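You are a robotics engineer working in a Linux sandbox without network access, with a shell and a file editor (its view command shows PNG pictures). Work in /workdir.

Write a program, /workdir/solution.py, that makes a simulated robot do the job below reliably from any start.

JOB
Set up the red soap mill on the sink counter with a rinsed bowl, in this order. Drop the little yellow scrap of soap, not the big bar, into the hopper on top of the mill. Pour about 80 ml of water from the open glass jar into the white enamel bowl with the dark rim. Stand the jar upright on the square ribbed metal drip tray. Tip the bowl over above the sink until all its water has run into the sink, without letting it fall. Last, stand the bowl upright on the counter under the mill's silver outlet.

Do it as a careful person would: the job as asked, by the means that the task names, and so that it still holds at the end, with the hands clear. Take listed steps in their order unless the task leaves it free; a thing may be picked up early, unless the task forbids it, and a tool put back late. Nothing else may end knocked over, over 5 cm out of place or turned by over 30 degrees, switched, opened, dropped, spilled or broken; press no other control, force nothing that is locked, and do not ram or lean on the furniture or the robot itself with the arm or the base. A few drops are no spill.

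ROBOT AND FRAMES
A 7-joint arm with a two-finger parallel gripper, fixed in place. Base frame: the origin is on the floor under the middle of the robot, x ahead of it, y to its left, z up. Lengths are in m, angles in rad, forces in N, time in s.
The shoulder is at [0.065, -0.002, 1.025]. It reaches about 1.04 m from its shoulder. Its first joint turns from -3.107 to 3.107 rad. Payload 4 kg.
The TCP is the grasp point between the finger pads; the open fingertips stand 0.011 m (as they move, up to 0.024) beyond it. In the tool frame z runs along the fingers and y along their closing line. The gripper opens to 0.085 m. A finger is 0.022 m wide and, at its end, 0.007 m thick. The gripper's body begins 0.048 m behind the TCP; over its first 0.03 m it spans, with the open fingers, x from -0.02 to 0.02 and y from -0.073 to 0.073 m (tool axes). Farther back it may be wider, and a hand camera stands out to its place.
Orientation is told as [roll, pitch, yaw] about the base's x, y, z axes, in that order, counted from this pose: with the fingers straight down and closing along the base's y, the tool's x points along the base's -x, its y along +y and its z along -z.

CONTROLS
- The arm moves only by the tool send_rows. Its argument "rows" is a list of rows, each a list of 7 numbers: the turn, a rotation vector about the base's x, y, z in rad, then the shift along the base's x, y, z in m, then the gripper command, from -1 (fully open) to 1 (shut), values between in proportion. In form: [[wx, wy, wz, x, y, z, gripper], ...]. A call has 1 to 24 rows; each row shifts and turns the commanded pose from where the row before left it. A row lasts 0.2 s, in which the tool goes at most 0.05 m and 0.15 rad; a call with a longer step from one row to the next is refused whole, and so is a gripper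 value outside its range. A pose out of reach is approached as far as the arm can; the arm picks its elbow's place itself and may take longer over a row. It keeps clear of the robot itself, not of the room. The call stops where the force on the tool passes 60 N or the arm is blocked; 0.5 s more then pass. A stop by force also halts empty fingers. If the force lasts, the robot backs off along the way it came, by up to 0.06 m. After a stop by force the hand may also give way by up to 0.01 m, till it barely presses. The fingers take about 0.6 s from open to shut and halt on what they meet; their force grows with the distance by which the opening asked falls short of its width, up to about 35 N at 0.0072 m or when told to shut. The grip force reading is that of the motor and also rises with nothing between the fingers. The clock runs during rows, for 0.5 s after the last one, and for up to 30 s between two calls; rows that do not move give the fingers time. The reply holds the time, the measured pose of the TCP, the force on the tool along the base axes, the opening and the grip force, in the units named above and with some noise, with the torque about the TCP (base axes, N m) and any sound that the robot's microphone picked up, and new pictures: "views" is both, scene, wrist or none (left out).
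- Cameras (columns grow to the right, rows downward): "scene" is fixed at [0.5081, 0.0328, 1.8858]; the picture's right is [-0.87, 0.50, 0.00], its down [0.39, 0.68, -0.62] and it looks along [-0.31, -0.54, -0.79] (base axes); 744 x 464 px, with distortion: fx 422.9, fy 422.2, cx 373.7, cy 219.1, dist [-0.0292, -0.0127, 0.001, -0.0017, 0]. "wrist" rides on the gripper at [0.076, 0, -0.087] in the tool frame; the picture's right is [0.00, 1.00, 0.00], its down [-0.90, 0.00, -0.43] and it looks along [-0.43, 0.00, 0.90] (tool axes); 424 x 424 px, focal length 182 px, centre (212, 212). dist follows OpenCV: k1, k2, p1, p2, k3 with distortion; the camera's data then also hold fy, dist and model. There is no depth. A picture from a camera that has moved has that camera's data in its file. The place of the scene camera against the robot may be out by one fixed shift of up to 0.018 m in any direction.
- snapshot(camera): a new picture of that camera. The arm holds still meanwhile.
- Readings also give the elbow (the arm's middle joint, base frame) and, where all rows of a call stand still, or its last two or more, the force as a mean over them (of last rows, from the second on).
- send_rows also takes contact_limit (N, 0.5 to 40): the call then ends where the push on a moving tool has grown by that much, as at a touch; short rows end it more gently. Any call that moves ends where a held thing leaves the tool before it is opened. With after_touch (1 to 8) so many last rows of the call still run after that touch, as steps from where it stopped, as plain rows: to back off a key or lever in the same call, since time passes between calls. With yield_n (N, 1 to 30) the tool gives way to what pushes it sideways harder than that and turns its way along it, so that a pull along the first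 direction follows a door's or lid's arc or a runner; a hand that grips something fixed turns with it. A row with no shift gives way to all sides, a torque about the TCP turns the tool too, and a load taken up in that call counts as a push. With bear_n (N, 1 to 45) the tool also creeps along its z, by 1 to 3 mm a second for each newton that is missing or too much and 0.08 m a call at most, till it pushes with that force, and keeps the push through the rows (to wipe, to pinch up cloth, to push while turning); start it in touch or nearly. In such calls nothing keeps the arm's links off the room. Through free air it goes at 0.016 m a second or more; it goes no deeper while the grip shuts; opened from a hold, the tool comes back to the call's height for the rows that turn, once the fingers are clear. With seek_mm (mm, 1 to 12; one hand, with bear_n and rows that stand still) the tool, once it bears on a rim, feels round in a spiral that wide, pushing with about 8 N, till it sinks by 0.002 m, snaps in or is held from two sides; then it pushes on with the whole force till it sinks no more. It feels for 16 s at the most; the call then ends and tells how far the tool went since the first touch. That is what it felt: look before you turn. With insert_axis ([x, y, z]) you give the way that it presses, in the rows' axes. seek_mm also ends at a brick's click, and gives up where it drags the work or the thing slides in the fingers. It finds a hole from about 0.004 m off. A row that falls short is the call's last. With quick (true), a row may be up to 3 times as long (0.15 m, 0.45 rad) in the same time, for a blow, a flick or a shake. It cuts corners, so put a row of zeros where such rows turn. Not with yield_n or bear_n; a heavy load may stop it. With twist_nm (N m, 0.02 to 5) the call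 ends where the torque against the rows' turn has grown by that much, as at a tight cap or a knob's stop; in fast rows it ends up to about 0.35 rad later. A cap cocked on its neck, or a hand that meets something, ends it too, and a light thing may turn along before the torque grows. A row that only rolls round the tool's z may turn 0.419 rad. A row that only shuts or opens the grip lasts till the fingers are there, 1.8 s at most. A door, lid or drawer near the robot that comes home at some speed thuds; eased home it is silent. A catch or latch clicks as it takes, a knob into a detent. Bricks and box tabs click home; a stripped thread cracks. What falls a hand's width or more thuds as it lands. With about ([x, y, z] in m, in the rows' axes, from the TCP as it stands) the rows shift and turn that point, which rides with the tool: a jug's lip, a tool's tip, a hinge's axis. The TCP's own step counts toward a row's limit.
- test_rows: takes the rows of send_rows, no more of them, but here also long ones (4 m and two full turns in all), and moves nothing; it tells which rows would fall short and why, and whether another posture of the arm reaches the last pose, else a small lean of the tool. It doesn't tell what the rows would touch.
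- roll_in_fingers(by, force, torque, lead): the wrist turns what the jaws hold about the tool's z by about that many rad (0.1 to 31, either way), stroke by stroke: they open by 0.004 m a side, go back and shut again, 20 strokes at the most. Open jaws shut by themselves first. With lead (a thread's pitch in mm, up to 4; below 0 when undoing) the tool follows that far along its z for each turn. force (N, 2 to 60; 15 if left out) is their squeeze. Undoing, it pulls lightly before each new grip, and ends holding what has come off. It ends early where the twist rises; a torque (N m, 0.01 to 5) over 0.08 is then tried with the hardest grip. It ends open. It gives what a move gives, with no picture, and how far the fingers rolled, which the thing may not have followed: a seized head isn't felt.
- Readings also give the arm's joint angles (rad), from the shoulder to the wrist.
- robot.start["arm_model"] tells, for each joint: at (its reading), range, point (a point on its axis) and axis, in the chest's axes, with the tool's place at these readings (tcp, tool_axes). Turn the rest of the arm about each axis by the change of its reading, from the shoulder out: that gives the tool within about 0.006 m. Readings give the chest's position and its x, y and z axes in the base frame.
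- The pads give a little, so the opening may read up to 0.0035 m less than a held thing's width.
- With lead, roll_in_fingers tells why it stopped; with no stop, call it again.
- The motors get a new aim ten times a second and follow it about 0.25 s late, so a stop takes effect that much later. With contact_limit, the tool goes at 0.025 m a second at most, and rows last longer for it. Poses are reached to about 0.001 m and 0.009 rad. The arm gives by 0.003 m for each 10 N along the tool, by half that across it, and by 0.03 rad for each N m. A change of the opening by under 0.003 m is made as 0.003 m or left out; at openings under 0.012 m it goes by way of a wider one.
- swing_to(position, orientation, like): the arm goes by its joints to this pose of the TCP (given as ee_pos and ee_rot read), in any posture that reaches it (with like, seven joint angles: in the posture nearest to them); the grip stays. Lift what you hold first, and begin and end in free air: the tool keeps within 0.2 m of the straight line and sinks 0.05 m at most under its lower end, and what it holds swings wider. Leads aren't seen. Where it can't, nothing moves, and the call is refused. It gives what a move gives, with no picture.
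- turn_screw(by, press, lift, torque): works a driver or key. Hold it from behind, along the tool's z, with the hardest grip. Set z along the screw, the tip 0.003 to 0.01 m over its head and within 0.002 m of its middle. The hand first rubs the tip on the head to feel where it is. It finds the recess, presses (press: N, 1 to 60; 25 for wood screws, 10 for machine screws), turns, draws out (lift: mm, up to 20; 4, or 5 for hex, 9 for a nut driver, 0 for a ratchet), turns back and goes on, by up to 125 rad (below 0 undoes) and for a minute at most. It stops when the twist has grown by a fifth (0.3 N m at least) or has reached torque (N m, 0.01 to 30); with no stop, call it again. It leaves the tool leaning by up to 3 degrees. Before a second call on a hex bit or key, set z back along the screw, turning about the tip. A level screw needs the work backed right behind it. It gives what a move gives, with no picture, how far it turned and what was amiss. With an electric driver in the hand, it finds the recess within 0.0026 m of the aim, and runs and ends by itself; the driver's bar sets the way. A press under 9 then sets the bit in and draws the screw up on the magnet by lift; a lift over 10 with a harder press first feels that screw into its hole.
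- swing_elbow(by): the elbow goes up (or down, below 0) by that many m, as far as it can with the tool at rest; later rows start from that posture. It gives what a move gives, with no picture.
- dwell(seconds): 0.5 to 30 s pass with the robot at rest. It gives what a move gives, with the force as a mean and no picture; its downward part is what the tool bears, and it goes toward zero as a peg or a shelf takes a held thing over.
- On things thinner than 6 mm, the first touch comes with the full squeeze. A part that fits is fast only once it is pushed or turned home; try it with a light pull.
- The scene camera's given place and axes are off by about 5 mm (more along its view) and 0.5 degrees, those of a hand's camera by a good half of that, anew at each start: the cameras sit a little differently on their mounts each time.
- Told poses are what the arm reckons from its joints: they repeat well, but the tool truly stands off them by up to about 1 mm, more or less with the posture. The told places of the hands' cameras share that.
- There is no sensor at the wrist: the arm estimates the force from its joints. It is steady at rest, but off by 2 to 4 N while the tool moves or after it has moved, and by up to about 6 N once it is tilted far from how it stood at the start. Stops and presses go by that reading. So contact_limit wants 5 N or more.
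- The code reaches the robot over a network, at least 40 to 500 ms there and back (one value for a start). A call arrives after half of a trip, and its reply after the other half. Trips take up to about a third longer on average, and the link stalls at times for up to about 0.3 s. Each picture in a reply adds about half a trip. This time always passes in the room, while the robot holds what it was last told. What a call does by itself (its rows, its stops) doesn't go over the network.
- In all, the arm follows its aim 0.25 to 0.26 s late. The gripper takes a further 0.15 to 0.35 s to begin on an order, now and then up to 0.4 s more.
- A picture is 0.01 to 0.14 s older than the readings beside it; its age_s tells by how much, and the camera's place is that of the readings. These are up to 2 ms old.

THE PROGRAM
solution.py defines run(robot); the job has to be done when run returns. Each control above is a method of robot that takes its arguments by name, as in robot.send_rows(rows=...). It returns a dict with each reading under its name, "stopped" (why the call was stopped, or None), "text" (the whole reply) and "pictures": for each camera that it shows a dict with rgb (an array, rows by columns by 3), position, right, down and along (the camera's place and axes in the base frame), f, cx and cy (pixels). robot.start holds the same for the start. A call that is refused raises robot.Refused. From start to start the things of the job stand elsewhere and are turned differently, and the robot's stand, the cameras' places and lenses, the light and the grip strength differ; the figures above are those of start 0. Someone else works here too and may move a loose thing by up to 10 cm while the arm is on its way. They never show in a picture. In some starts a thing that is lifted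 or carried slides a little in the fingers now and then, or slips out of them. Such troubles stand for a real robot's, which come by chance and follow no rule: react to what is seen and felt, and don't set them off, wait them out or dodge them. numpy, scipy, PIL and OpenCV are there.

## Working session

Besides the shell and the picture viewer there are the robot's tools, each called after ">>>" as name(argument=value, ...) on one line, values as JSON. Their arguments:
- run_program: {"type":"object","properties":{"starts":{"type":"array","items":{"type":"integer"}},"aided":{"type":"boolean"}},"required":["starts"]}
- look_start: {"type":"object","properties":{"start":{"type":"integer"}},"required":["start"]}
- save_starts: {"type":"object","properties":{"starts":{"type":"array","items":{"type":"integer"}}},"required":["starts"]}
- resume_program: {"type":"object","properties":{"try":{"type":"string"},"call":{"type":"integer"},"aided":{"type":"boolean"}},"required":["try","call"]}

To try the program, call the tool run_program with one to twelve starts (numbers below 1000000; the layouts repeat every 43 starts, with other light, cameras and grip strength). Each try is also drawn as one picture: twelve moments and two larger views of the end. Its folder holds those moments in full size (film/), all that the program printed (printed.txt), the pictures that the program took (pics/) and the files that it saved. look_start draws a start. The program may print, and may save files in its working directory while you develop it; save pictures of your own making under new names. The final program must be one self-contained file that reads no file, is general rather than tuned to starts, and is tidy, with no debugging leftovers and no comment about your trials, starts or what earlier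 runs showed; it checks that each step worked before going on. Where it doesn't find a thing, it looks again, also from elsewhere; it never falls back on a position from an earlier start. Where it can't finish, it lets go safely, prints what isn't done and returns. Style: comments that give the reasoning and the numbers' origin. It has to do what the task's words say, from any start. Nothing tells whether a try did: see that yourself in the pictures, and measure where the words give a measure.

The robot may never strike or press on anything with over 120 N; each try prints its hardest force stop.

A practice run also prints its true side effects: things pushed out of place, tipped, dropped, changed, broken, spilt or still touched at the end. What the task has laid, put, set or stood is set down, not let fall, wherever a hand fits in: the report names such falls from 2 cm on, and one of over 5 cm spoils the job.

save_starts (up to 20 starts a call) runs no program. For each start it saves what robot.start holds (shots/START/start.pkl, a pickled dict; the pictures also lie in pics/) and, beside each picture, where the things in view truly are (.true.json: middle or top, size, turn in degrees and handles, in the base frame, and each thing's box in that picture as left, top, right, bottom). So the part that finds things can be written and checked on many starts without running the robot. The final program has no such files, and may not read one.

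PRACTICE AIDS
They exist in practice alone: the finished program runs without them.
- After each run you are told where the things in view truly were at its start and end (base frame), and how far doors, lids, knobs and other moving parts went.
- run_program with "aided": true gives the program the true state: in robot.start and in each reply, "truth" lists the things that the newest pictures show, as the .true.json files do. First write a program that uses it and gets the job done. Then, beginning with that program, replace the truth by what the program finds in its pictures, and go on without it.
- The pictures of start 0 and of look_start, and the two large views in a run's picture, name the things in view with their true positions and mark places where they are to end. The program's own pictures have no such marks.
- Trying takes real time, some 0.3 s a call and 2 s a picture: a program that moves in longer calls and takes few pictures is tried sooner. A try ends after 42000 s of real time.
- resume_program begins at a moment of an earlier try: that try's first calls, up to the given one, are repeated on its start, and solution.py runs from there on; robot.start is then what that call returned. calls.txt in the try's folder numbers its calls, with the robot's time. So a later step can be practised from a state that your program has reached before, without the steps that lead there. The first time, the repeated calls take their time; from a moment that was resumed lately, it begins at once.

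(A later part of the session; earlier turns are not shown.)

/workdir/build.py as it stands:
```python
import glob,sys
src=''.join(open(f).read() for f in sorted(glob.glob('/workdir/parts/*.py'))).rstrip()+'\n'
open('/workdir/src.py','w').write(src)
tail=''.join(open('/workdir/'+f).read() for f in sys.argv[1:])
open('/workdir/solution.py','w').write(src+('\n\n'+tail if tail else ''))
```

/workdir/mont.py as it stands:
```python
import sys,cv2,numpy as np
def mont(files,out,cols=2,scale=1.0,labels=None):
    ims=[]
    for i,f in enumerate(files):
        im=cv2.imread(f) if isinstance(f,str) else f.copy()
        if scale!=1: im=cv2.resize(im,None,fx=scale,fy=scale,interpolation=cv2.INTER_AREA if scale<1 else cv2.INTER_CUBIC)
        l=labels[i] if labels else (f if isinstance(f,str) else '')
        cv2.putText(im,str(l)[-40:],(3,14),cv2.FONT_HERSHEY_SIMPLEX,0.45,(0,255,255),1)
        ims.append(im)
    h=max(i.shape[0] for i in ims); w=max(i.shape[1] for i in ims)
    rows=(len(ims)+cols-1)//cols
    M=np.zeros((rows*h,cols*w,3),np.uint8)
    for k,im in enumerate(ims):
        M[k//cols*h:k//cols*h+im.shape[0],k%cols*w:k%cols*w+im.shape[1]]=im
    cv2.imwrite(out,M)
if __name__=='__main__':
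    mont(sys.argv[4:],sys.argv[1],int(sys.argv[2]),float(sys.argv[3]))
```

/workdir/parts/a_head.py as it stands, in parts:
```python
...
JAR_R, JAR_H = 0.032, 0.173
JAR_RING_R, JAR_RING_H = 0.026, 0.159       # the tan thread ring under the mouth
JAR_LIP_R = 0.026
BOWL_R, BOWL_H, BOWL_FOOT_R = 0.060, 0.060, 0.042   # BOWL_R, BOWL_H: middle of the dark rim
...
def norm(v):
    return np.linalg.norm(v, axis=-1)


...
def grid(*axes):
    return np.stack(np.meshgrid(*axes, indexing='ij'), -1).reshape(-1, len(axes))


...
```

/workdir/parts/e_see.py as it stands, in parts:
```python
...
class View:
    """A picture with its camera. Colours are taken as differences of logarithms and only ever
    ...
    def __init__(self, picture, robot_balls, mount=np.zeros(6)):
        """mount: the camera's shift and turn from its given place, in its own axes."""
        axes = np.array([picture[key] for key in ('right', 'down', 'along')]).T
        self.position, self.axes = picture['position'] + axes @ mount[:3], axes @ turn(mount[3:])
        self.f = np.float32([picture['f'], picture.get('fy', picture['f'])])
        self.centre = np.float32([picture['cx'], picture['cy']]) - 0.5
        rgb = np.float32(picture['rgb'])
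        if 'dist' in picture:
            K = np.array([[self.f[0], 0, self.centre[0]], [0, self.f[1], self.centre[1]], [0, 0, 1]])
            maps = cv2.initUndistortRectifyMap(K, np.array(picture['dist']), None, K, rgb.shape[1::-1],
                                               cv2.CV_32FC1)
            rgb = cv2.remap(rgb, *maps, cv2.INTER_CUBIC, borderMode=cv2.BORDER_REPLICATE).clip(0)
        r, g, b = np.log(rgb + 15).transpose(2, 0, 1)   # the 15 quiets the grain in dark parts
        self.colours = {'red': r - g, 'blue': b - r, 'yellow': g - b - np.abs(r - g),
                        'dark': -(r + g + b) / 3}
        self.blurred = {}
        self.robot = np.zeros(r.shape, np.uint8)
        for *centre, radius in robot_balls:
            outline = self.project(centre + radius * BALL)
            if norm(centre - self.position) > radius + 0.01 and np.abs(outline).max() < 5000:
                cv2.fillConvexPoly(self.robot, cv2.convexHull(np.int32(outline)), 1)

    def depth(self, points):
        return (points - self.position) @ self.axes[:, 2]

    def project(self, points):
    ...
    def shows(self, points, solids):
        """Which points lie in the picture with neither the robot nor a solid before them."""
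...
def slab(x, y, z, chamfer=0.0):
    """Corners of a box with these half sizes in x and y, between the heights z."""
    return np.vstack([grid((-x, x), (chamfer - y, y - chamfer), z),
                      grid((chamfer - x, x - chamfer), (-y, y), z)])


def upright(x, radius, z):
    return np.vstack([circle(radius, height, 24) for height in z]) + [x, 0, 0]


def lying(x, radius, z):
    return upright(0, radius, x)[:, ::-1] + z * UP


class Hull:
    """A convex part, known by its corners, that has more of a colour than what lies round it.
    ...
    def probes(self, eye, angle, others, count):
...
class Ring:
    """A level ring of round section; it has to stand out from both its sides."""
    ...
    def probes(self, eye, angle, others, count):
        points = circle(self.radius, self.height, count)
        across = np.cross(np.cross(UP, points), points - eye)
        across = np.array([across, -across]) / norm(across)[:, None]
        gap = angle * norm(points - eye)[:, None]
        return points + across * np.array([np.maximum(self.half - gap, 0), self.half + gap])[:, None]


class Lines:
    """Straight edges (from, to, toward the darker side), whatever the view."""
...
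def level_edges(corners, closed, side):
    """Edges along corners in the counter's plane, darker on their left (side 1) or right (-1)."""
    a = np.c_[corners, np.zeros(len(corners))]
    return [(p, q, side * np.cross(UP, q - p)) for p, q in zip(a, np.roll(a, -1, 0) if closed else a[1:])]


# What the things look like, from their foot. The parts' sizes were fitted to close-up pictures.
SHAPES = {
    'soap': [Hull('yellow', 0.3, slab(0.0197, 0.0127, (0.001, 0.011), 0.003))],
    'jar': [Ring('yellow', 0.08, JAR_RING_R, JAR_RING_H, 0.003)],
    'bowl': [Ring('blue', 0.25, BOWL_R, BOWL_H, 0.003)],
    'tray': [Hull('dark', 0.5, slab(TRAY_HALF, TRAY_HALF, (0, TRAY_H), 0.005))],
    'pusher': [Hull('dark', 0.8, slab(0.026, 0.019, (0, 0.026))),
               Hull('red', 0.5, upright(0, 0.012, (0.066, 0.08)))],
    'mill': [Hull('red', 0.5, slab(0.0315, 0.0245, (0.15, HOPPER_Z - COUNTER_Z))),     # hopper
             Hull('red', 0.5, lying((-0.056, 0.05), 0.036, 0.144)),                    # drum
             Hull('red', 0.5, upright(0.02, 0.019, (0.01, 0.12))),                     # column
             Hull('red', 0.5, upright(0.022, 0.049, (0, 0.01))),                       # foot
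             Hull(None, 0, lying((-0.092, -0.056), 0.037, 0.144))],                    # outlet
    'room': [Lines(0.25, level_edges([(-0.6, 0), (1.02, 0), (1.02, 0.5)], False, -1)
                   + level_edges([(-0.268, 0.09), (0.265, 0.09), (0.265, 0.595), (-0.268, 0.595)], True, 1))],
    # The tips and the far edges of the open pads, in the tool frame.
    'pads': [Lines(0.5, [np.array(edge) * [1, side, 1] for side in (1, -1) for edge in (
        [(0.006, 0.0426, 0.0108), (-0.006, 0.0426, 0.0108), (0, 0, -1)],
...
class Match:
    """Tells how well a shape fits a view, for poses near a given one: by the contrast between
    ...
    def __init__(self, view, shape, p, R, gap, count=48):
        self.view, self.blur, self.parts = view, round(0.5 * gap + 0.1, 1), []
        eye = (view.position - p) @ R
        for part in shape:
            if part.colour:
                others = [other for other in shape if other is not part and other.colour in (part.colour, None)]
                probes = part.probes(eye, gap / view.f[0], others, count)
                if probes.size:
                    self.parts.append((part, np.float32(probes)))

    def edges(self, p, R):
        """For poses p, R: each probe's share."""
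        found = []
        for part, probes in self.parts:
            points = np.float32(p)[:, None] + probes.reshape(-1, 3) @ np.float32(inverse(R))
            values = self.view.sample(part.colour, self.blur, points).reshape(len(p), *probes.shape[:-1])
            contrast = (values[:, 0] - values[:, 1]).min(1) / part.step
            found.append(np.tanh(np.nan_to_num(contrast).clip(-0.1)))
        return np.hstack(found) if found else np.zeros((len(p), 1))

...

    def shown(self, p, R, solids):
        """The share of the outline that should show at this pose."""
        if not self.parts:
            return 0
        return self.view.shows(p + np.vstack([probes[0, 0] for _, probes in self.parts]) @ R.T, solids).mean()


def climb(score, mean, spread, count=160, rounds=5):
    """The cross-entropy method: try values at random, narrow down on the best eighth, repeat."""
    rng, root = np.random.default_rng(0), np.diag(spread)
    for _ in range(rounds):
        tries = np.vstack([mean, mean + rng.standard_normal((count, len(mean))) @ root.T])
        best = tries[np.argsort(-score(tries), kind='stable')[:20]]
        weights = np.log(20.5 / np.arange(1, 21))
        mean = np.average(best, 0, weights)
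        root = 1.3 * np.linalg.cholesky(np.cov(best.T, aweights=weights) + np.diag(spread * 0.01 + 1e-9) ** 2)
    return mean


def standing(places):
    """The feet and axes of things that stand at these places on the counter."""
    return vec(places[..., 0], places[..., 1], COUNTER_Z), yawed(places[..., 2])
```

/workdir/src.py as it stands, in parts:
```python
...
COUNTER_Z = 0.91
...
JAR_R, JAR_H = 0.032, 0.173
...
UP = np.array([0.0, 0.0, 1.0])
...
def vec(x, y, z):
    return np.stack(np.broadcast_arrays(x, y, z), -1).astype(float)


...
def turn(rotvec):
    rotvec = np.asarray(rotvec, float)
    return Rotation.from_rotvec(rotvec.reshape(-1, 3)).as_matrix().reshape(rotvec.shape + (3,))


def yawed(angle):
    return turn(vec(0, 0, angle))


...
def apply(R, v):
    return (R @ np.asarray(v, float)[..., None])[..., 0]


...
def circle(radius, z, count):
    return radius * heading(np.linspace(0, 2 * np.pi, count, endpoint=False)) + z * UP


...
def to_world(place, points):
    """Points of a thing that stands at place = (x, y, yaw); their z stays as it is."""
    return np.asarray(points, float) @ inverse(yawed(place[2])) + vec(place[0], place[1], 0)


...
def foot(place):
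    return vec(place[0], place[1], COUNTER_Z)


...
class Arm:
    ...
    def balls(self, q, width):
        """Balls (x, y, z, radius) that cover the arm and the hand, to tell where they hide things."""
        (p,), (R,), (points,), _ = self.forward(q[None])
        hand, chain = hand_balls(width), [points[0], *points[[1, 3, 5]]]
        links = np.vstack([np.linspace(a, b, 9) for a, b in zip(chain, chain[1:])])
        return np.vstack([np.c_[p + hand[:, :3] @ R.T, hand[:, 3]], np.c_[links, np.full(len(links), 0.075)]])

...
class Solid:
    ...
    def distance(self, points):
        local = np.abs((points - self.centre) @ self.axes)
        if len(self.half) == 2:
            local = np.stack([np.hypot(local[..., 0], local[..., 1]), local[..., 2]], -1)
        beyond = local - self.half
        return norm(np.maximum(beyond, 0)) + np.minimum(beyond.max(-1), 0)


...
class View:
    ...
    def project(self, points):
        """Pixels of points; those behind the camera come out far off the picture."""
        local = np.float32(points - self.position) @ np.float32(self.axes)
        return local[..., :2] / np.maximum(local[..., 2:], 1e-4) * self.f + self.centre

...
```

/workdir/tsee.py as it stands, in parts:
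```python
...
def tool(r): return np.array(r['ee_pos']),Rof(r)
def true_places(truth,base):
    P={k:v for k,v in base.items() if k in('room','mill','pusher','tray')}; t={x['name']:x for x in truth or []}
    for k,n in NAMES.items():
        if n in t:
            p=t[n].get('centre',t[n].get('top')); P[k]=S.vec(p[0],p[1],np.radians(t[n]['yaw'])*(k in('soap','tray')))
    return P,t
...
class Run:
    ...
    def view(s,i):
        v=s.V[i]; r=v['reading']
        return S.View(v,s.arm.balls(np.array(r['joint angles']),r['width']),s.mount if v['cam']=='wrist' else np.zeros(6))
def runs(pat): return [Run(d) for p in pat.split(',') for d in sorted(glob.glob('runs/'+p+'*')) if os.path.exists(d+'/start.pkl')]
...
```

View /workdir/runs/011_start8/film.png

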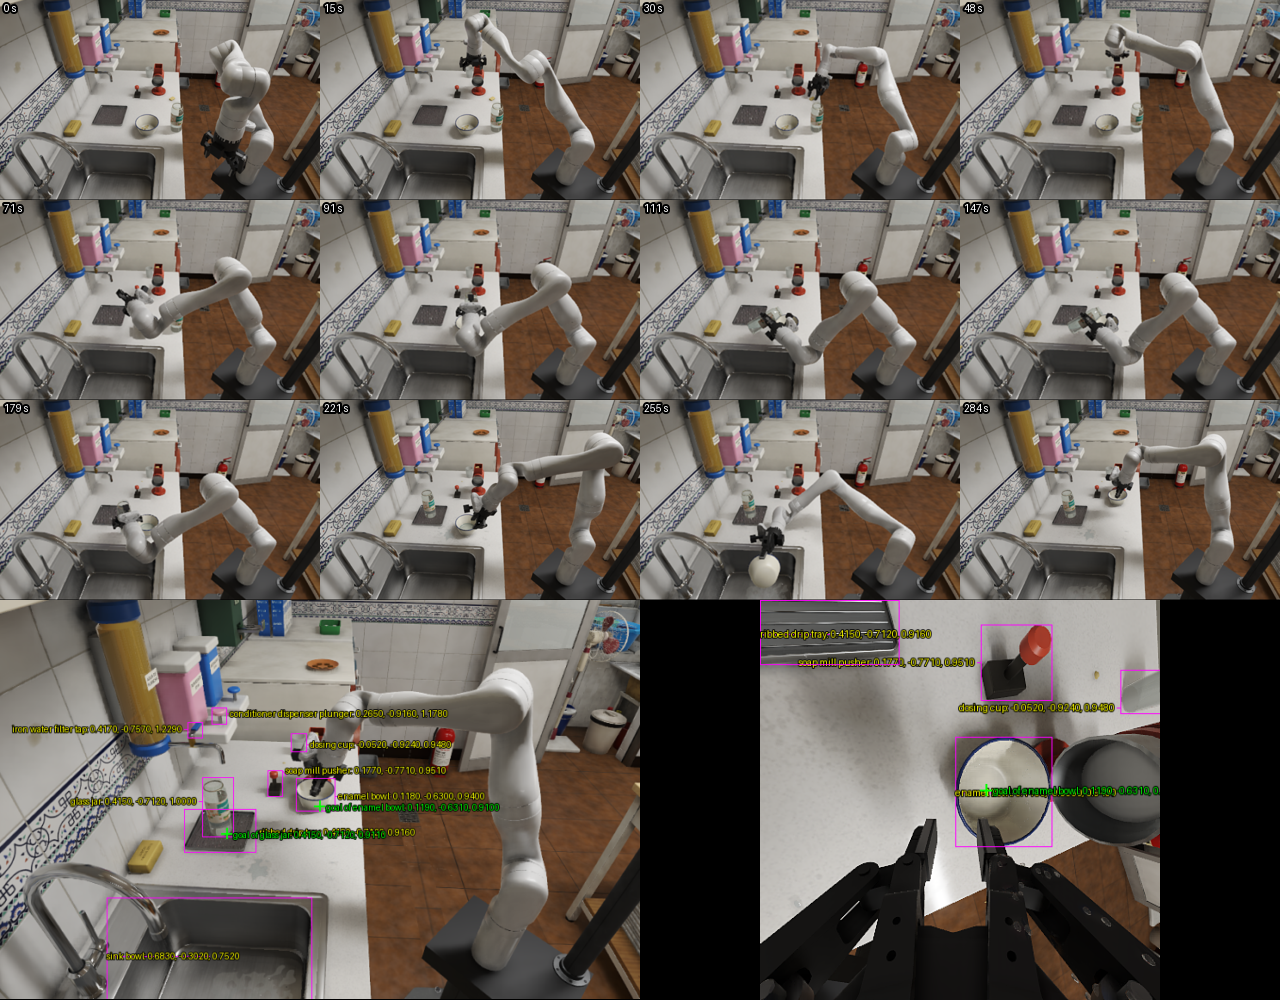

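```bash
cd /workdir && export OMP_NUM_THREADS=1 OPENBLAS_NUM_THREADS=1; python3 - <<'E'
from tsee import *
ims=[];L=[]
for n in (7,8):
    R=runs('011_start%d'%n)[0]
    for i in (0,2,23,34,47):
        ims.append(np.ascontiguousarray(R.V[i]['rgb'][...,::-1])); L.append('%d/%d'%(n,i))
mont(ims,'v/a.png',5,1,L)
ims=[]
for n in (7,8):
    R=runs('011_start%d'%n)[0]; P,t=true_places(R.V[1]['truth']+R.V[0]['truth'],R.base)
    for i in (3,24,31,42,48):
        w=R.view(i); c=w.project(S.foot(P['bowl'])); h=70
        M=np.array([[180/h,0,180-c[0]*180/h],[0,180/h,180-c[1]*180/h]]); ims.append(cv2.warpAffine(np.ascontiguousarray(R.V[i]['rgb'][...,::-1]),M,(360,360),flags=cv2.INTER_CUBIC))
mont(ims,'v/b.png',5,1,[3,24,31,42,48]*2)
E
```

```text
(no output)
```

View /workdir/v/a.png

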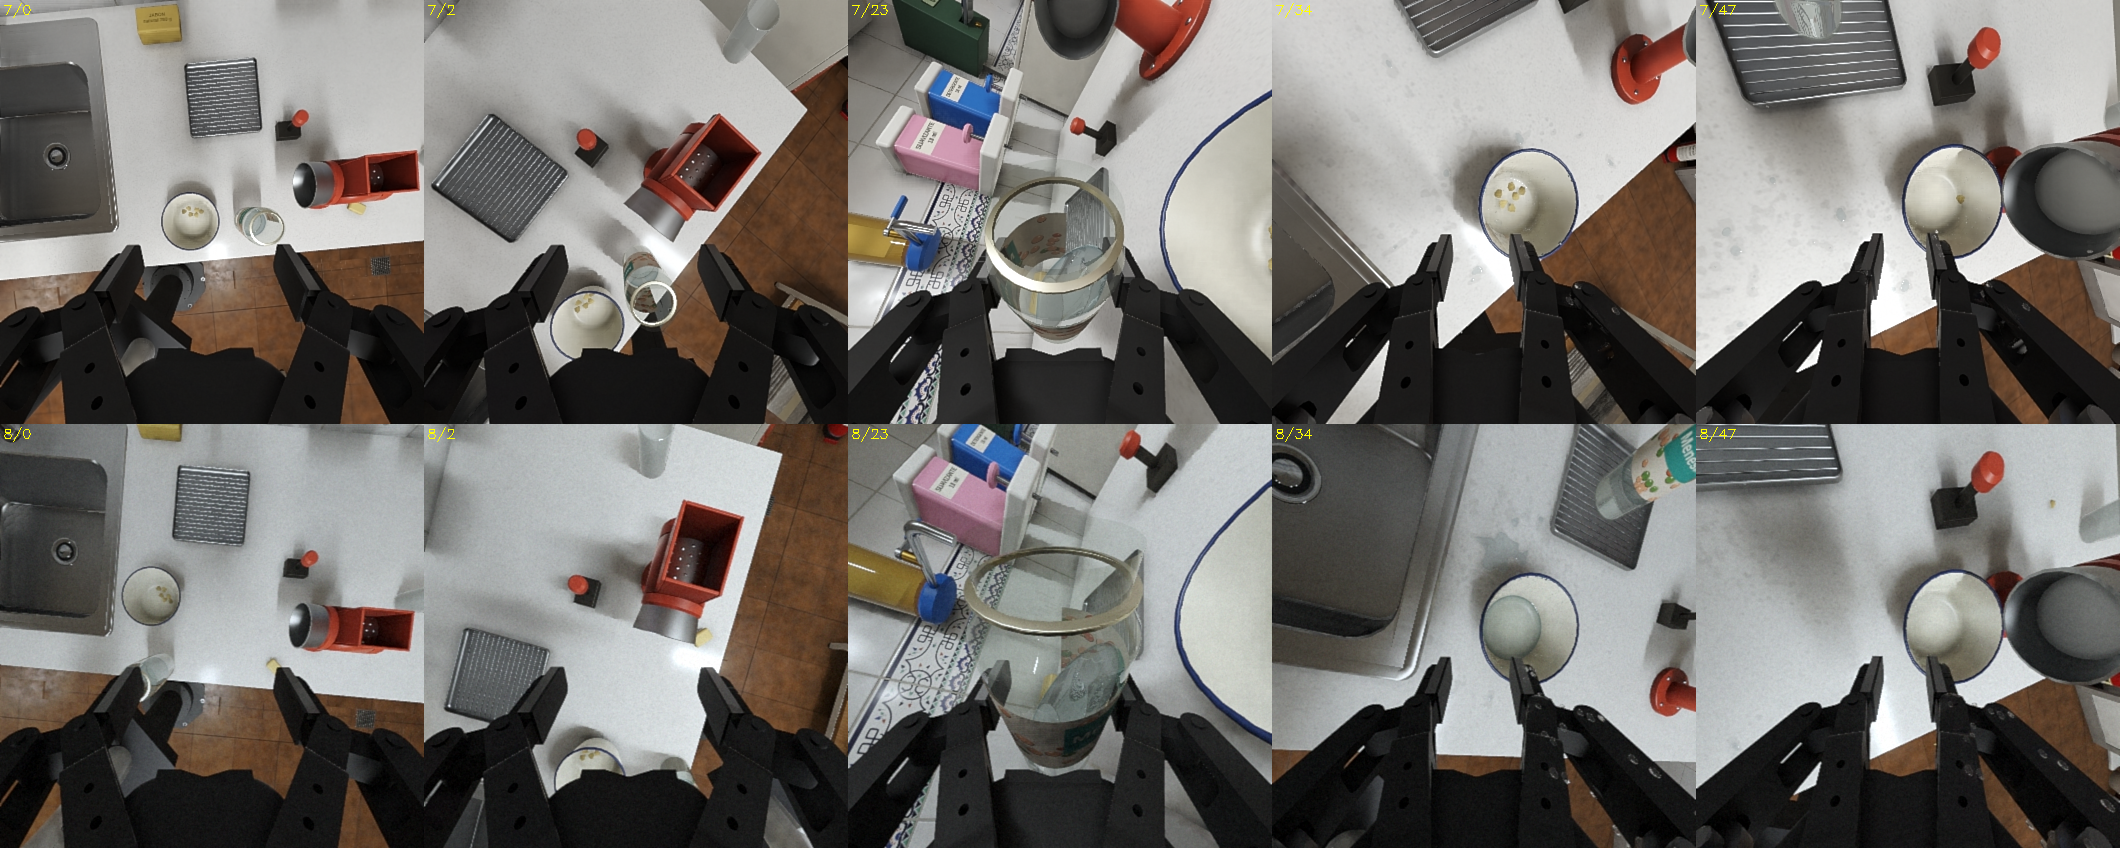

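View /workdir/v/b.png

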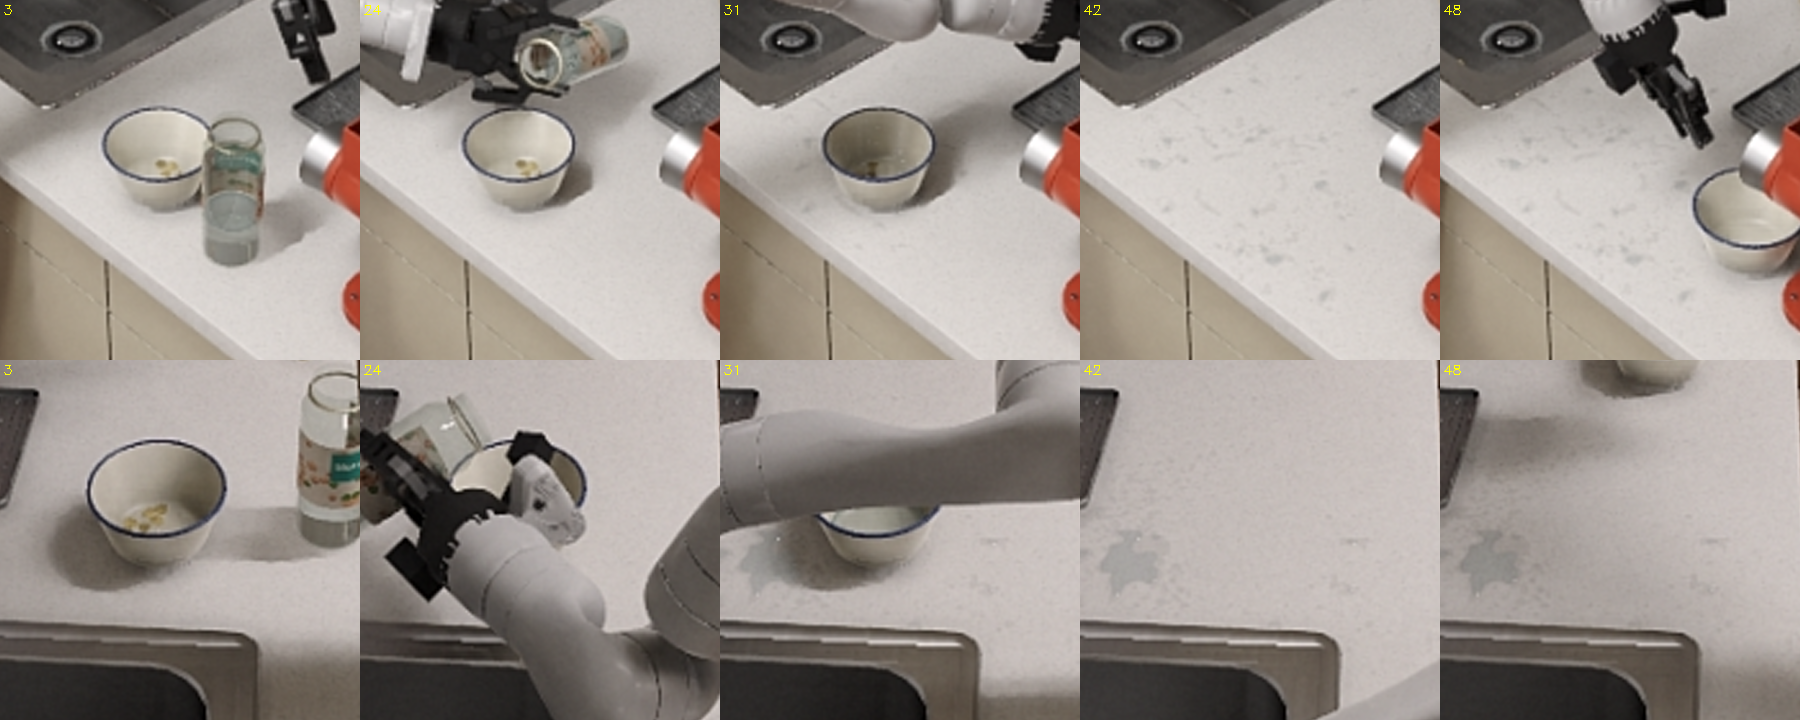

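```bash
cd /workdir && export OMP_NUM_THREADS=1 OPENBLAS_NUM_THREADS=1
python3 - <<'E'
s=open('parts/e_see.py').read()
def sub(a,b):
    global s
    assert s.count(a)==1,a; s=s.replace(a,b)
a=s.index("# What the things look like"); b=s.index("    # The tips and the far edges")
s=s[:a]+'''# What the things look like, from their foot. The parts' sizes were fitted to close-up pictures.
SHAPES = {
    'soap': [Hull('yellow', 0.3, slab(0.0192, 0.0122, (0.0036, 0.0098), 0.0035))],
    'jar': [Ring('yellow', 0.08, JAR_RING_R, JAR_RING_H, 0.0033)],
    'bowl': [Ring('blue', 0.25, BOWL_R, BOWL_H + 0.0004, 0.004)],
    'tray': [Hull('dark', 0.5, slab(0.0835, 0.0835, (0, 0.0128), 0.0064))],
    'pusher': [Hull('dark', 0.8, slab(0.0252, 0.0181, (0, 0.0214))),
               Hull('red', 0.5, upright(0, 0.013, (0.0624, 0.079)))],
    'mill': [Hull('red', 0.5, slab(0.0311, 0.0242, (0.15, 0.2174))),       # hopper
             Hull('red', 0.5, lying((-0.043, 0.047), 0.0352, 0.145)),      # drum
             Hull('red', 0.5, upright(0.024, 0.019, (0.01, 0.12))),        # column
             Hull('red', 0.5, upright(0.0305, 0.0488, (0, 0.0117))),       # foot
             Hull(None, 0, lying((-0.082, -0.043), 0.037, 0.145))],        # outlet
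    'room': [Lines(0.25, level_edges([(-0.6, 0), (1.047, 0), (1.047, 0.5)], False, -1)
                   + level_edges([(-0.2695, 0.091), (0.2695, 0.091), (0.2695, 0.5995), (-0.2695, 0.5995)],
                                 True, 1))],
'''+s[b:]
sub("""'dark': -(r + g + b) / 3}""","""'green': g - r, 'dark': -(r + g + b) / 3}""")
sub("""            contrast = (values[:, 0] - values[:, 1]).min(1) / part.step
""","""            contrast = (values[:, 0] - values[:, 1]) / part.step
            if isinstance(part, Ring) and part.colour == 'dark':    # metal shines or is in shade
                contrast *= np.sign(contrast[:, :1])
            contrast = contrast.min(1)
""")
a=s.index("    def shown(self"); b=s.index("def climb")
s=s[:a]+'''    def shown(self, p, R, solids):
        """Which probes should show at this pose."""
        if not self.parts:
            return np.zeros(1, bool)
        return self.view.shows(p + np.vstack([probes[0, 0] for _, probes in self.parts]) @ R.T, solids)


'''+s[b:]
open('parts/e_see.py','w').write(s)
s=open('parts/a_head.py').read()
sub("JAR_RING_R, JAR_RING_H = 0.026, 0.159 ","JAR_RING_R, JAR_RING_H = 0.0252, 0.16 ")
open('parts/a_head.py','w').write(s)
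E
python3 build.py dev_aided.py dev_log.py; cat fing2.py | head -50
cat > jfeat.py <<'E'
from tsee import *
RS=runs('011'); H,Rg=S.Hull,S.Ring
F={'ry':[Rg('yellow',0.08,0.0252,0.16,0.0033)],'rd':[Rg('dark',0.15,0.0252,0.16,0.0033)],'hg':[H('green',0.03,S.upright(0,0.032,(0.002,0.138)))],'hd':[H('dark',0.12,S.upright(0,0.032,(0.002,0.138)))],
 'hy':[H('yellow',0.03,S.upright(0,0.032,(0.002,0.138)))]}
rows=[]
for R in RS:
    for i,v in enumerate(R.V):
        if v['held']=='jar' or (v['cam']=='scene' and i>3): continue
        P,t=true_places(v['truth'],R.base)
        if 'jar' not in P or v['cam']=='scene': continue
        p,A=S.standing(P['jar']); p[2]=t['glass jar']['foot_top_z'][0]; w=R.view(i)
        if S.Match(w,F['ry'],p,A,2).shown(p,A,[]).mean()<0.7: continue
        off=S.grid(*[np.arange(-3,3.1,0.75)/1000]*2,[0]); r=[S.norm(p+0.16*S.UP-w.position)]
        for k in F:
            for gap in (1.2,2):
                m=S.Match(w,F[k],p,A,gap); r.append(m(p+off,np.tile(A,(len(off),1,1))).max())
        rows.append(r)
rows=np.array(rows); print(list(F))
for lo,hi in ((0,0.1),(0.1,0.18),(0.18,0.28),(0.28,1)):
    x=rows[(rows[:,0]>lo)&(rows[:,0]<=hi)]; print(lo,hi,len(x)); print(' mean',x.mean(0)[1:].round(2)); print(' min ',x.min(0)[1:].round(2))
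E
python3 jfeat.py
```

```text
from fing import *
SEG=np.array([[[0.006,0.0426,0.0108],[-0.006,0.0426,0.0108]],
 [[-0.011,0.0426,0.005],[-0.011,0.0426,-0.023]],
 [[0.0175,0.0315,-0.045],[0.0175,0.022,-0.056]],
 [[0.0139,0.0143,-0.048],[0.0139,0.009,-0.048]],
 [[0.011,0.048,0.0095],[0.011,0.0445,0.0095]]])
NS=[8,12,12,8,4]
def pts(SEG):
    P=[];Dd=[];I=[]
    for k,(s,n) in enumerate(zip(SEG,NS)):
        t=np.linspace(0,1,n)[:,None]
        for m in (1,-1):
            M=np.array([1,m,1]); P.append((s[0]*(1-t)+s[1]*t)*M); Dd.append(np.tile(m*unit(s[1]-s[0])*M,(n,1))); I+= [k]*n
    return np.vstack(P),np.vstack(Dd),np.array(I)
def normals(c,P,Dd):
    uv=proj(c,P); d=proj(c,P+1e-4*Dd)-uv; d/=np.linalg.norm(d,axis=1)[:,None]
    return uv,np.stack([-d[:,1],d[:,0]],1)
def fit(g,SEG,verbose=False):
    P,Dd,I=pts(SEG); g=cv2.GaussianBlur(g.astype(np.float32),(0,0),0.8)
    best=None; G=np.arange(-0.009,0.0091,0.001)
    sh=np.stack(np.meshgrid(G,G,G),-1).reshape(-1,3); A=np.array([NOM['right'],NOM['down'],NOM['along']])
    uv0,n=normals(NOM,P,Dd); uv=proj(NOM,P[None]-(sh@A)[:,None])
    sc=np.clip(np.log(samp(g,uv+2*n)+15)-np.log(samp(g,uv-2*n)+15),-0.3,0.7).mean(1)
    x=np.r_[sh[sc.argmax()],0,0,0]
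    for w in (4,2.5,2):
        uv,n=normals(adj(NOM,x),P,Dd); t=np.arange(-w,w+.01,0.25)
        v=samp(g,uv[:,None]+n[:,None]*(t+0.5)[None,:,None])-samp(g,uv[:,None]+n[:,None]*(t-0.5)[None,:,None])
        ok=v.max(1)>6; wt=np.clip(v-0.6*v.max(1)[:,None],0,None)+1e-9; e=uv+n*((wt*t).sum(1)/wt.sum(1))[:,None]
        r=least_squares(lambda x:np.r_[((proj(adj(NOM,x),P)-e)*n).sum(1)[ok]/0.7,x[:3]/0.003,x[3:]/0.004],x,loss='soft_l1',x_scale=0.001); x=r.x
    return x,e,n,ok,sc.max()
if __name__=='__main__':
    gs=[pickle.load(open(f'shots/{s}/start.pkl','rb'))['pictures']['wrist']['rgb'].mean(2) for s in range(60)]
    X=pickle.load(open('ringcal.pkl','rb'))
    Ms={s:np.percentile([load(f)['rgb'].mean(2) for f in sorted(glob.glob(f'runs/007_start{s}/[cjh]?.pkl'))],75,axis=0) for s in X}
    for it in range(5):
        R=[fit(g,SEG) for g in gs]; xs=np.array([r[0] for r in R]); print(it,'mean',xs.mean(0)*1000,'sd',xs.std(0)*1000,np.min([r[4] for r in R]))
        P,Dd,I=pts(SEG)
        rs=np.array([((proj(adj(NOM,r[0]),P)-r[1])*r[2]).sum(1) for r in R]); ok=np.array([r[3] for r in R])
        print('  res',[(round(np.median(rs[:,I==k][ok[:,I==k]]),2),round(1.48*np.median(np.abs(rs[:,I==k][ok[:,I==k]])),2)) for k in range(5)])
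        xm=xs.mean(0)*[0,0,0,1,1,1]
        for k in (2,3,4):
            def f(v):
                S=SEG.copy(); S[k]=S[k]+v.reshape(2,3)*1e-3; P,_,_=pts(S); m=I==k
                return np.concatenate([((proj(adj(NOM,r[0]-xm),P[m])-r[1][m])*r[2][m]).sum(1)[r[3][m]] for r in R]+[v/(1 if k<4 else 0.3)])
            v=least_squares(f,np.zeros(6),loss='soft_l1',f_scale=0.3).x; SEG[k]+=v.reshape(2,3)*1e-3
    print(SEG.round(4).tolist())
    for s in X:
        x=fit(Ms[s],SEG)[0]; x1=fit(gs[s],SEG)[0]
        Q=np.array([[0,0,0.],[0,0,0.1],[0.05,0,0.3]])
        def err(x):
['ry', 'rd', 'hg', 'hd', 'hy']
0 0.1 19
 mean [0.36 0.48 0.52 0.6  0.3  0.32 0.39 0.4  0.39 0.4 ]
 min  [-0.03 -0.01  0.07  0.09  0.16  0.19  0.24  0.23  0.27  0.27]
0.1 0.18 40
 mean [0.35 0.39 0.65 0.68 0.31 0.35 0.41 0.44 0.41 0.47]
 min  [0.01 0.05 0.12 0.27 0.19 0.22 0.18 0.11 0.26 0.32]
0.18 0.28 11
 mean [0.28 0.31 0.7  0.62 0.34 0.39 0.5  0.54 0.45 0.47]
 min  [0.13 0.16 0.48 0.39 0.22 0.25 0.16 0.22 0.33 0.34]
0.28 1 12
 mean [0.26 0.28 0.6  0.56 0.35 0.38 0.52 0.54 0.51 0.57]
 min  [0.13 0.14 0.15 0.31 0.18 0.26 0.39 0.35 0.4  0.42]
```

```bash
cd /workdir && export OMP_NUM_THREADS=1 OPENBLAS_NUM_THREADS=1 && python3 - <<'E'
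s=open('parts/e_see.py').read()
def sub(a,b):
    global s
    assert s.count(a)==1,a; s=s.replace(a,b)
sub("""    'jar': [Ring('yellow', 0.08, JAR_RING_R, JAR_RING_H, 0.0033)],
""","""    'jar': [Ring('yellow', 0.08, JAR_RING_R, JAR_RING_H, 0.0033),
            Ring('dark', 0.2, JAR_RING_R, JAR_RING_H, 0.0033),
            Hull('green', 0.025, upright(0, JAR_R, (0.002, 0.138)))],      # the glass tints a little
""")
sub("'green': g - r,","'green': g - (r + b) / 2,")
sub("""    def depth(self, points):
        return (points - self.position) @ self.axes[:, 2]
""","""    def pixel(self, point):
        \"\"\"What a pixel spans at that distance.\"\"\"
        return norm(point - self.position) / self.f[0]
""")
sub("""                others = [other for other in shape if other is not part and other.colour in (part.colour, None)]
""","""                others = [other for other in shape if isinstance(other, Hull) and other is not part
                          and other.colour in (part.colour, None)]
""")
a=s.index("def standing(")
s=s[:a]+'''def standing(places):
    """The feet and axes of things at these places (x, y, yaw, height over the counter)."""
    return vec(places[..., 0], places[..., 1], COUNTER_Z + places[..., 3]), yawed(places[..., 2])


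# For each thing: the height at which it shows most, its radius if its turn matters, and the score
# needed to find it anew. What is expected at a place is confirmed by half that score.
LOOKS = {'mill': (0.13, 0.05, 0.35), 'tray': (0.006, 0.1, 0.4), 'bowl': (BOWL_H, np.inf, 0.25),
         'jar': (JAR_RING_H, np.inf, 0.27), 'soap': (0.006, 0.015, 0.35), 'pusher': (0.03, 0.02, 0.45)}


class Sighting:
    """The best fit of a standing thing near a rough place: place, score (over the part of its
    outline that should show), shown (that part's share), and error (about a pixel's span)."""

    def __init__(self, view, name, place, solids, base=0.0):
        height, radius, self.needed = LOOKS[name]
        self.error = view.pixel(foot(place) + height * UP)
        fit = np.r_[place, base]
        # The cameras' errors are taken up by letting the thing float by a millimetre or two.
        for gap in (max(3, 0.004 / self.error), max(1.6, 0.0012 / self.error)):
            match = Match(view, SHAPES[name], *standing(fit), gap)
            fit = climb(lambda fits: match(*standing(fits)) - ((fits[:, 3] - base) / 0.02) ** 2,
                        fit, gap * self.error * np.array([1, 1, 1 / radius, 0.3]))
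        shown = match.shown(*standing(fit), solids)
        self.place, self.shown = fit[:3], shown.mean()
        self.score = match.edges(*standing(fit[None]))[0, shown].sum() / max(shown.sum(), 0.6 * len(shown))


def search(view, name, tiles, yaws, solids):
    """The best sighting of a thing that stands anywhere on these 10 cm tiles."""
    leads = []
    for tile in tiles:
        middle = foot(tile) + LOOKS[name][0] * UP
        pixel = view.pixel(middle)
        if pixel > 0.004 or not view.shows(middle + circle(0.05, 0, 8), []).any():
            continue
        spacing = max(2 * pixel, 0.003)
        steps = np.arange(spacing / 2 - 0.05, 0.05, spacing)
        for yaw in yaws:
            places = np.c_[to_world(tile, grid(steps, steps, [0]))[:, :2], np.tile([yaw, 0], (len(steps) ** 2, 1))]
            scores = Match(view, SHAPES[name], foot(tile), yawed(yaw), spacing / pixel, 20)(*standing(places))
            leads.append((-scores.max(), *places[np.argmax(scores), :3]))
    return max((Sighting(view, name, np.array(lead[1:]), solids) for lead in sorted(leads)[:6]),
               key=lambda sighting: sighting.score, default=None)


def mount_from(sights, doubt, gaps):
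    """How a camera sits on its mount, from (view, shape, p, R) of shapes whose poses are known.
    doubt: how far it may be off, in m and rad."""
    mount, doubt = np.zeros(6), np.repeat(doubt, 3)
    for gap in gaps:
        matches = [(view, Match(view, shape, p, R, gap), p, R) for view, shape, p, R in sights]

        def score(mounts):
            total = 0
            for view, match, p, R in matches:   # moving the camera is moving the shape the other way
                back = view.axes @ turn(-mounts[:, 3:]) @ view.axes.T
                total += match(view.position + apply(back, p - view.position - mounts[:, :3] @ view.axes.T), back @ R)
            return total / len(matches) - 0.005 * ((mounts / doubt) ** 2).sum(1)

        mount = climb(score, mount, doubt * gap / gaps[0], count=300, rounds=6)
    return mount


'''
open('parts/e_see.py','w').write(s)
E
python3 build.py dev_aided.py dev_log.py
cat > tmount.py <<'E'
from tsee import *
X=[]
for R in runs('009,010,011'):
    vs=[(R.st['pictures']['wrist'],R.st)]+[(R.V[i],R.V[i]['reading']) for i in (0,2)]
    sights=[(S.View(v,[]),S.SHAPES['pads'],*tool(r)) for v,r in vs]; t=time.time()
    ms=[S.mount_from(x,(0.0025,0.003),(6,3,1.5)) for x in (sights[:1],sights[:2],sights)]; t=time.time()-t
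    # truth-based mount from all views of fixed things
    G=[]
    for i,v in enumerate(R.V):
        if v['cam']!='wrist' or i%2 and i>3: continue
        P,tt=true_places(v['truth'],R.base); w=S.View(v,R.arm.balls(np.array(v['reading']['joint angles']),v['reading']['width']))
        for n in ('mill','pusher','tray'):
            p,A=S.standing(np.r_[P[n],0])
            if S.Match(w,S.SHAPES[n],p,A,2).shown(p,A,[]).mean()>0.7: G.append((w,S.SHAPES[n],p,A))
    g=S.mount_from(G[:24]+sights*2,(0.004,0.006),(5,3,1.5)); X.append([R.mount-g]+[m-g for m in ms])
    print(R.n,(g*1000).round(1),(R.mount*1000).round(1),(ms[2]*1000).round(1),'%.1fs'%t,flush=True)
X=np.array(X)*1000; print('mean',X.mean(0).round(1)); print('sd',X.std(0).round(1))
E
python3 tmount.py
```

```text
0 [-2.1 -2.3  4.1 -0.4  2.3 -2.8] [-2.1 -2.2  4.5  0.3 -1.1 -1.9] [-1.8 -2.2  3.6  0.5 -0.5  0. ] 0.1s
1 [-1.3 -3.  -5.2  0.9  2.6  0.2] [-0.7 -2.4 -5.5  0.2  0.9  1.6] [-1.1 -3.2 -4.6  0.3  0.6  0.5] 0.1s
12 [ 1.3  3.2 -1.7  0.3  3.9 -0.1] [ 1.1  2.5 -1.8 -0.6  1.5  1.3] [ 1.6  3.5 -1.7 -0.7  0.8  1. ] 0.1s
3 [-0.6  0.3  5.3  0.2  1.7 -1.2] [-0.5 -0.2  5.2 -0.   0.2  0. ] [-0.5  0.3  5.   0.1 -0.1  0. ] 0.1s
38 [ 1.5 -2.9 -5.4  2.1  1.9 -1.1] [ 2.1 -3.  -5.7  0.1  1.6  1.2] [ 1.7 -2.7 -5.   0.1  0.3 -0.1] 0.1s
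10 [-1.7 -0.6 -2.7  3.  -1.2 -2.9] [-1.6 -1.2 -2.7  0.1 -0.4 -0.7] [-1.6 -0.5 -2.3 -0.4 -0.6 -0.7] 0.1s
11 [-0.2 -1.7  1.1 -1.1  0.4  2.7] [-0.1 -2.2  1.7 -0.1  0.3  0.8] [-0.3 -1.7  1.6  0.1  0.2  0.5] 0.1s
13 [-0.2 -1.7 -4.9  1.5 -4.5 -3.4] [-0.2 -1.  -5.   0.  -1.9 -5.1] [-0.5 -1.5 -5.2 -0.  -0.5 -0.8] 0.1s
14 [ 0.3 -1.1  3.5  0.7 -4.8 -3.1] [ 0.2 -1.3  4.2  0.2 -0.9 -1.7] [ 0.  -1.   3.8  0.1 -0.4 -0.2] 0.1s
2 [-1.3 -0.2  0.4  2.5  1.  -5.1] [-0.7 -0.   0.6 -0.1 -0.7 -0.6] [-0.8  0.1  0.7 -0.1 -0.1  0.2] 0.1s
23 [ 0.6 -0.4  2.5 -3.9 -1.8 -2. ] [ 0.2 -0.4  2.5 -0.   0.3 -0.6] [ 0.6 -0.3  2.5  0.1  0.2  0.1] 0.1s
4 [ 1.9 -0.4  0.1 -3.6  3.  -1.8] [ 2.  -0.4 -0.1 -1.1  2.4  0.8] [ 2.3 -0.2 -0.4 -0.2  0.7  0.1] 0.1s
6 [-1.1  2.   1.4 -0.9 -2.6  1.3] [-1.1  1.7  1.   0.4 -0.6 -3.8] [-1.4  1.9  1.3 -0.2 -0.6 -0.5] 0.1s
7 [ 1.6 -0.3  3.6 -0.3  2.2  3.5] [ 2.  -0.8  4.2 -0.1  1.5  3.2] [1.7 0.  3.6 0.1 0.5 0.5] 0.1s
8 [ 2.3 -0.3  3.8 -1.4 -1.3 -4.2] [ 2.2  0.1  4.2  0.4 -0.2 -2.6] [ 2.3  0.1  3.7  0.1  0.1 -0.9] 0.1s
mean [[ 0.1 -0.1  0.1 -0.  -0.   0.8]
 [ 0.3  0.1  0.   0.  -0.2  1.2]
 [ 0.1  0.1 -0.2  0.  -0.2  1.2]
 [ 0.1  0.1  0.1  0.  -0.2  1.3]]
sd [[0.3 0.4 0.3 1.8 2.  2.2]
 [0.6 0.9 0.6 2.  2.4 2.3]
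 [0.3 0.3 0.6 2.  2.4 2.1]
 [0.2 0.2 0.3 2.  2.3 2.1]]
```

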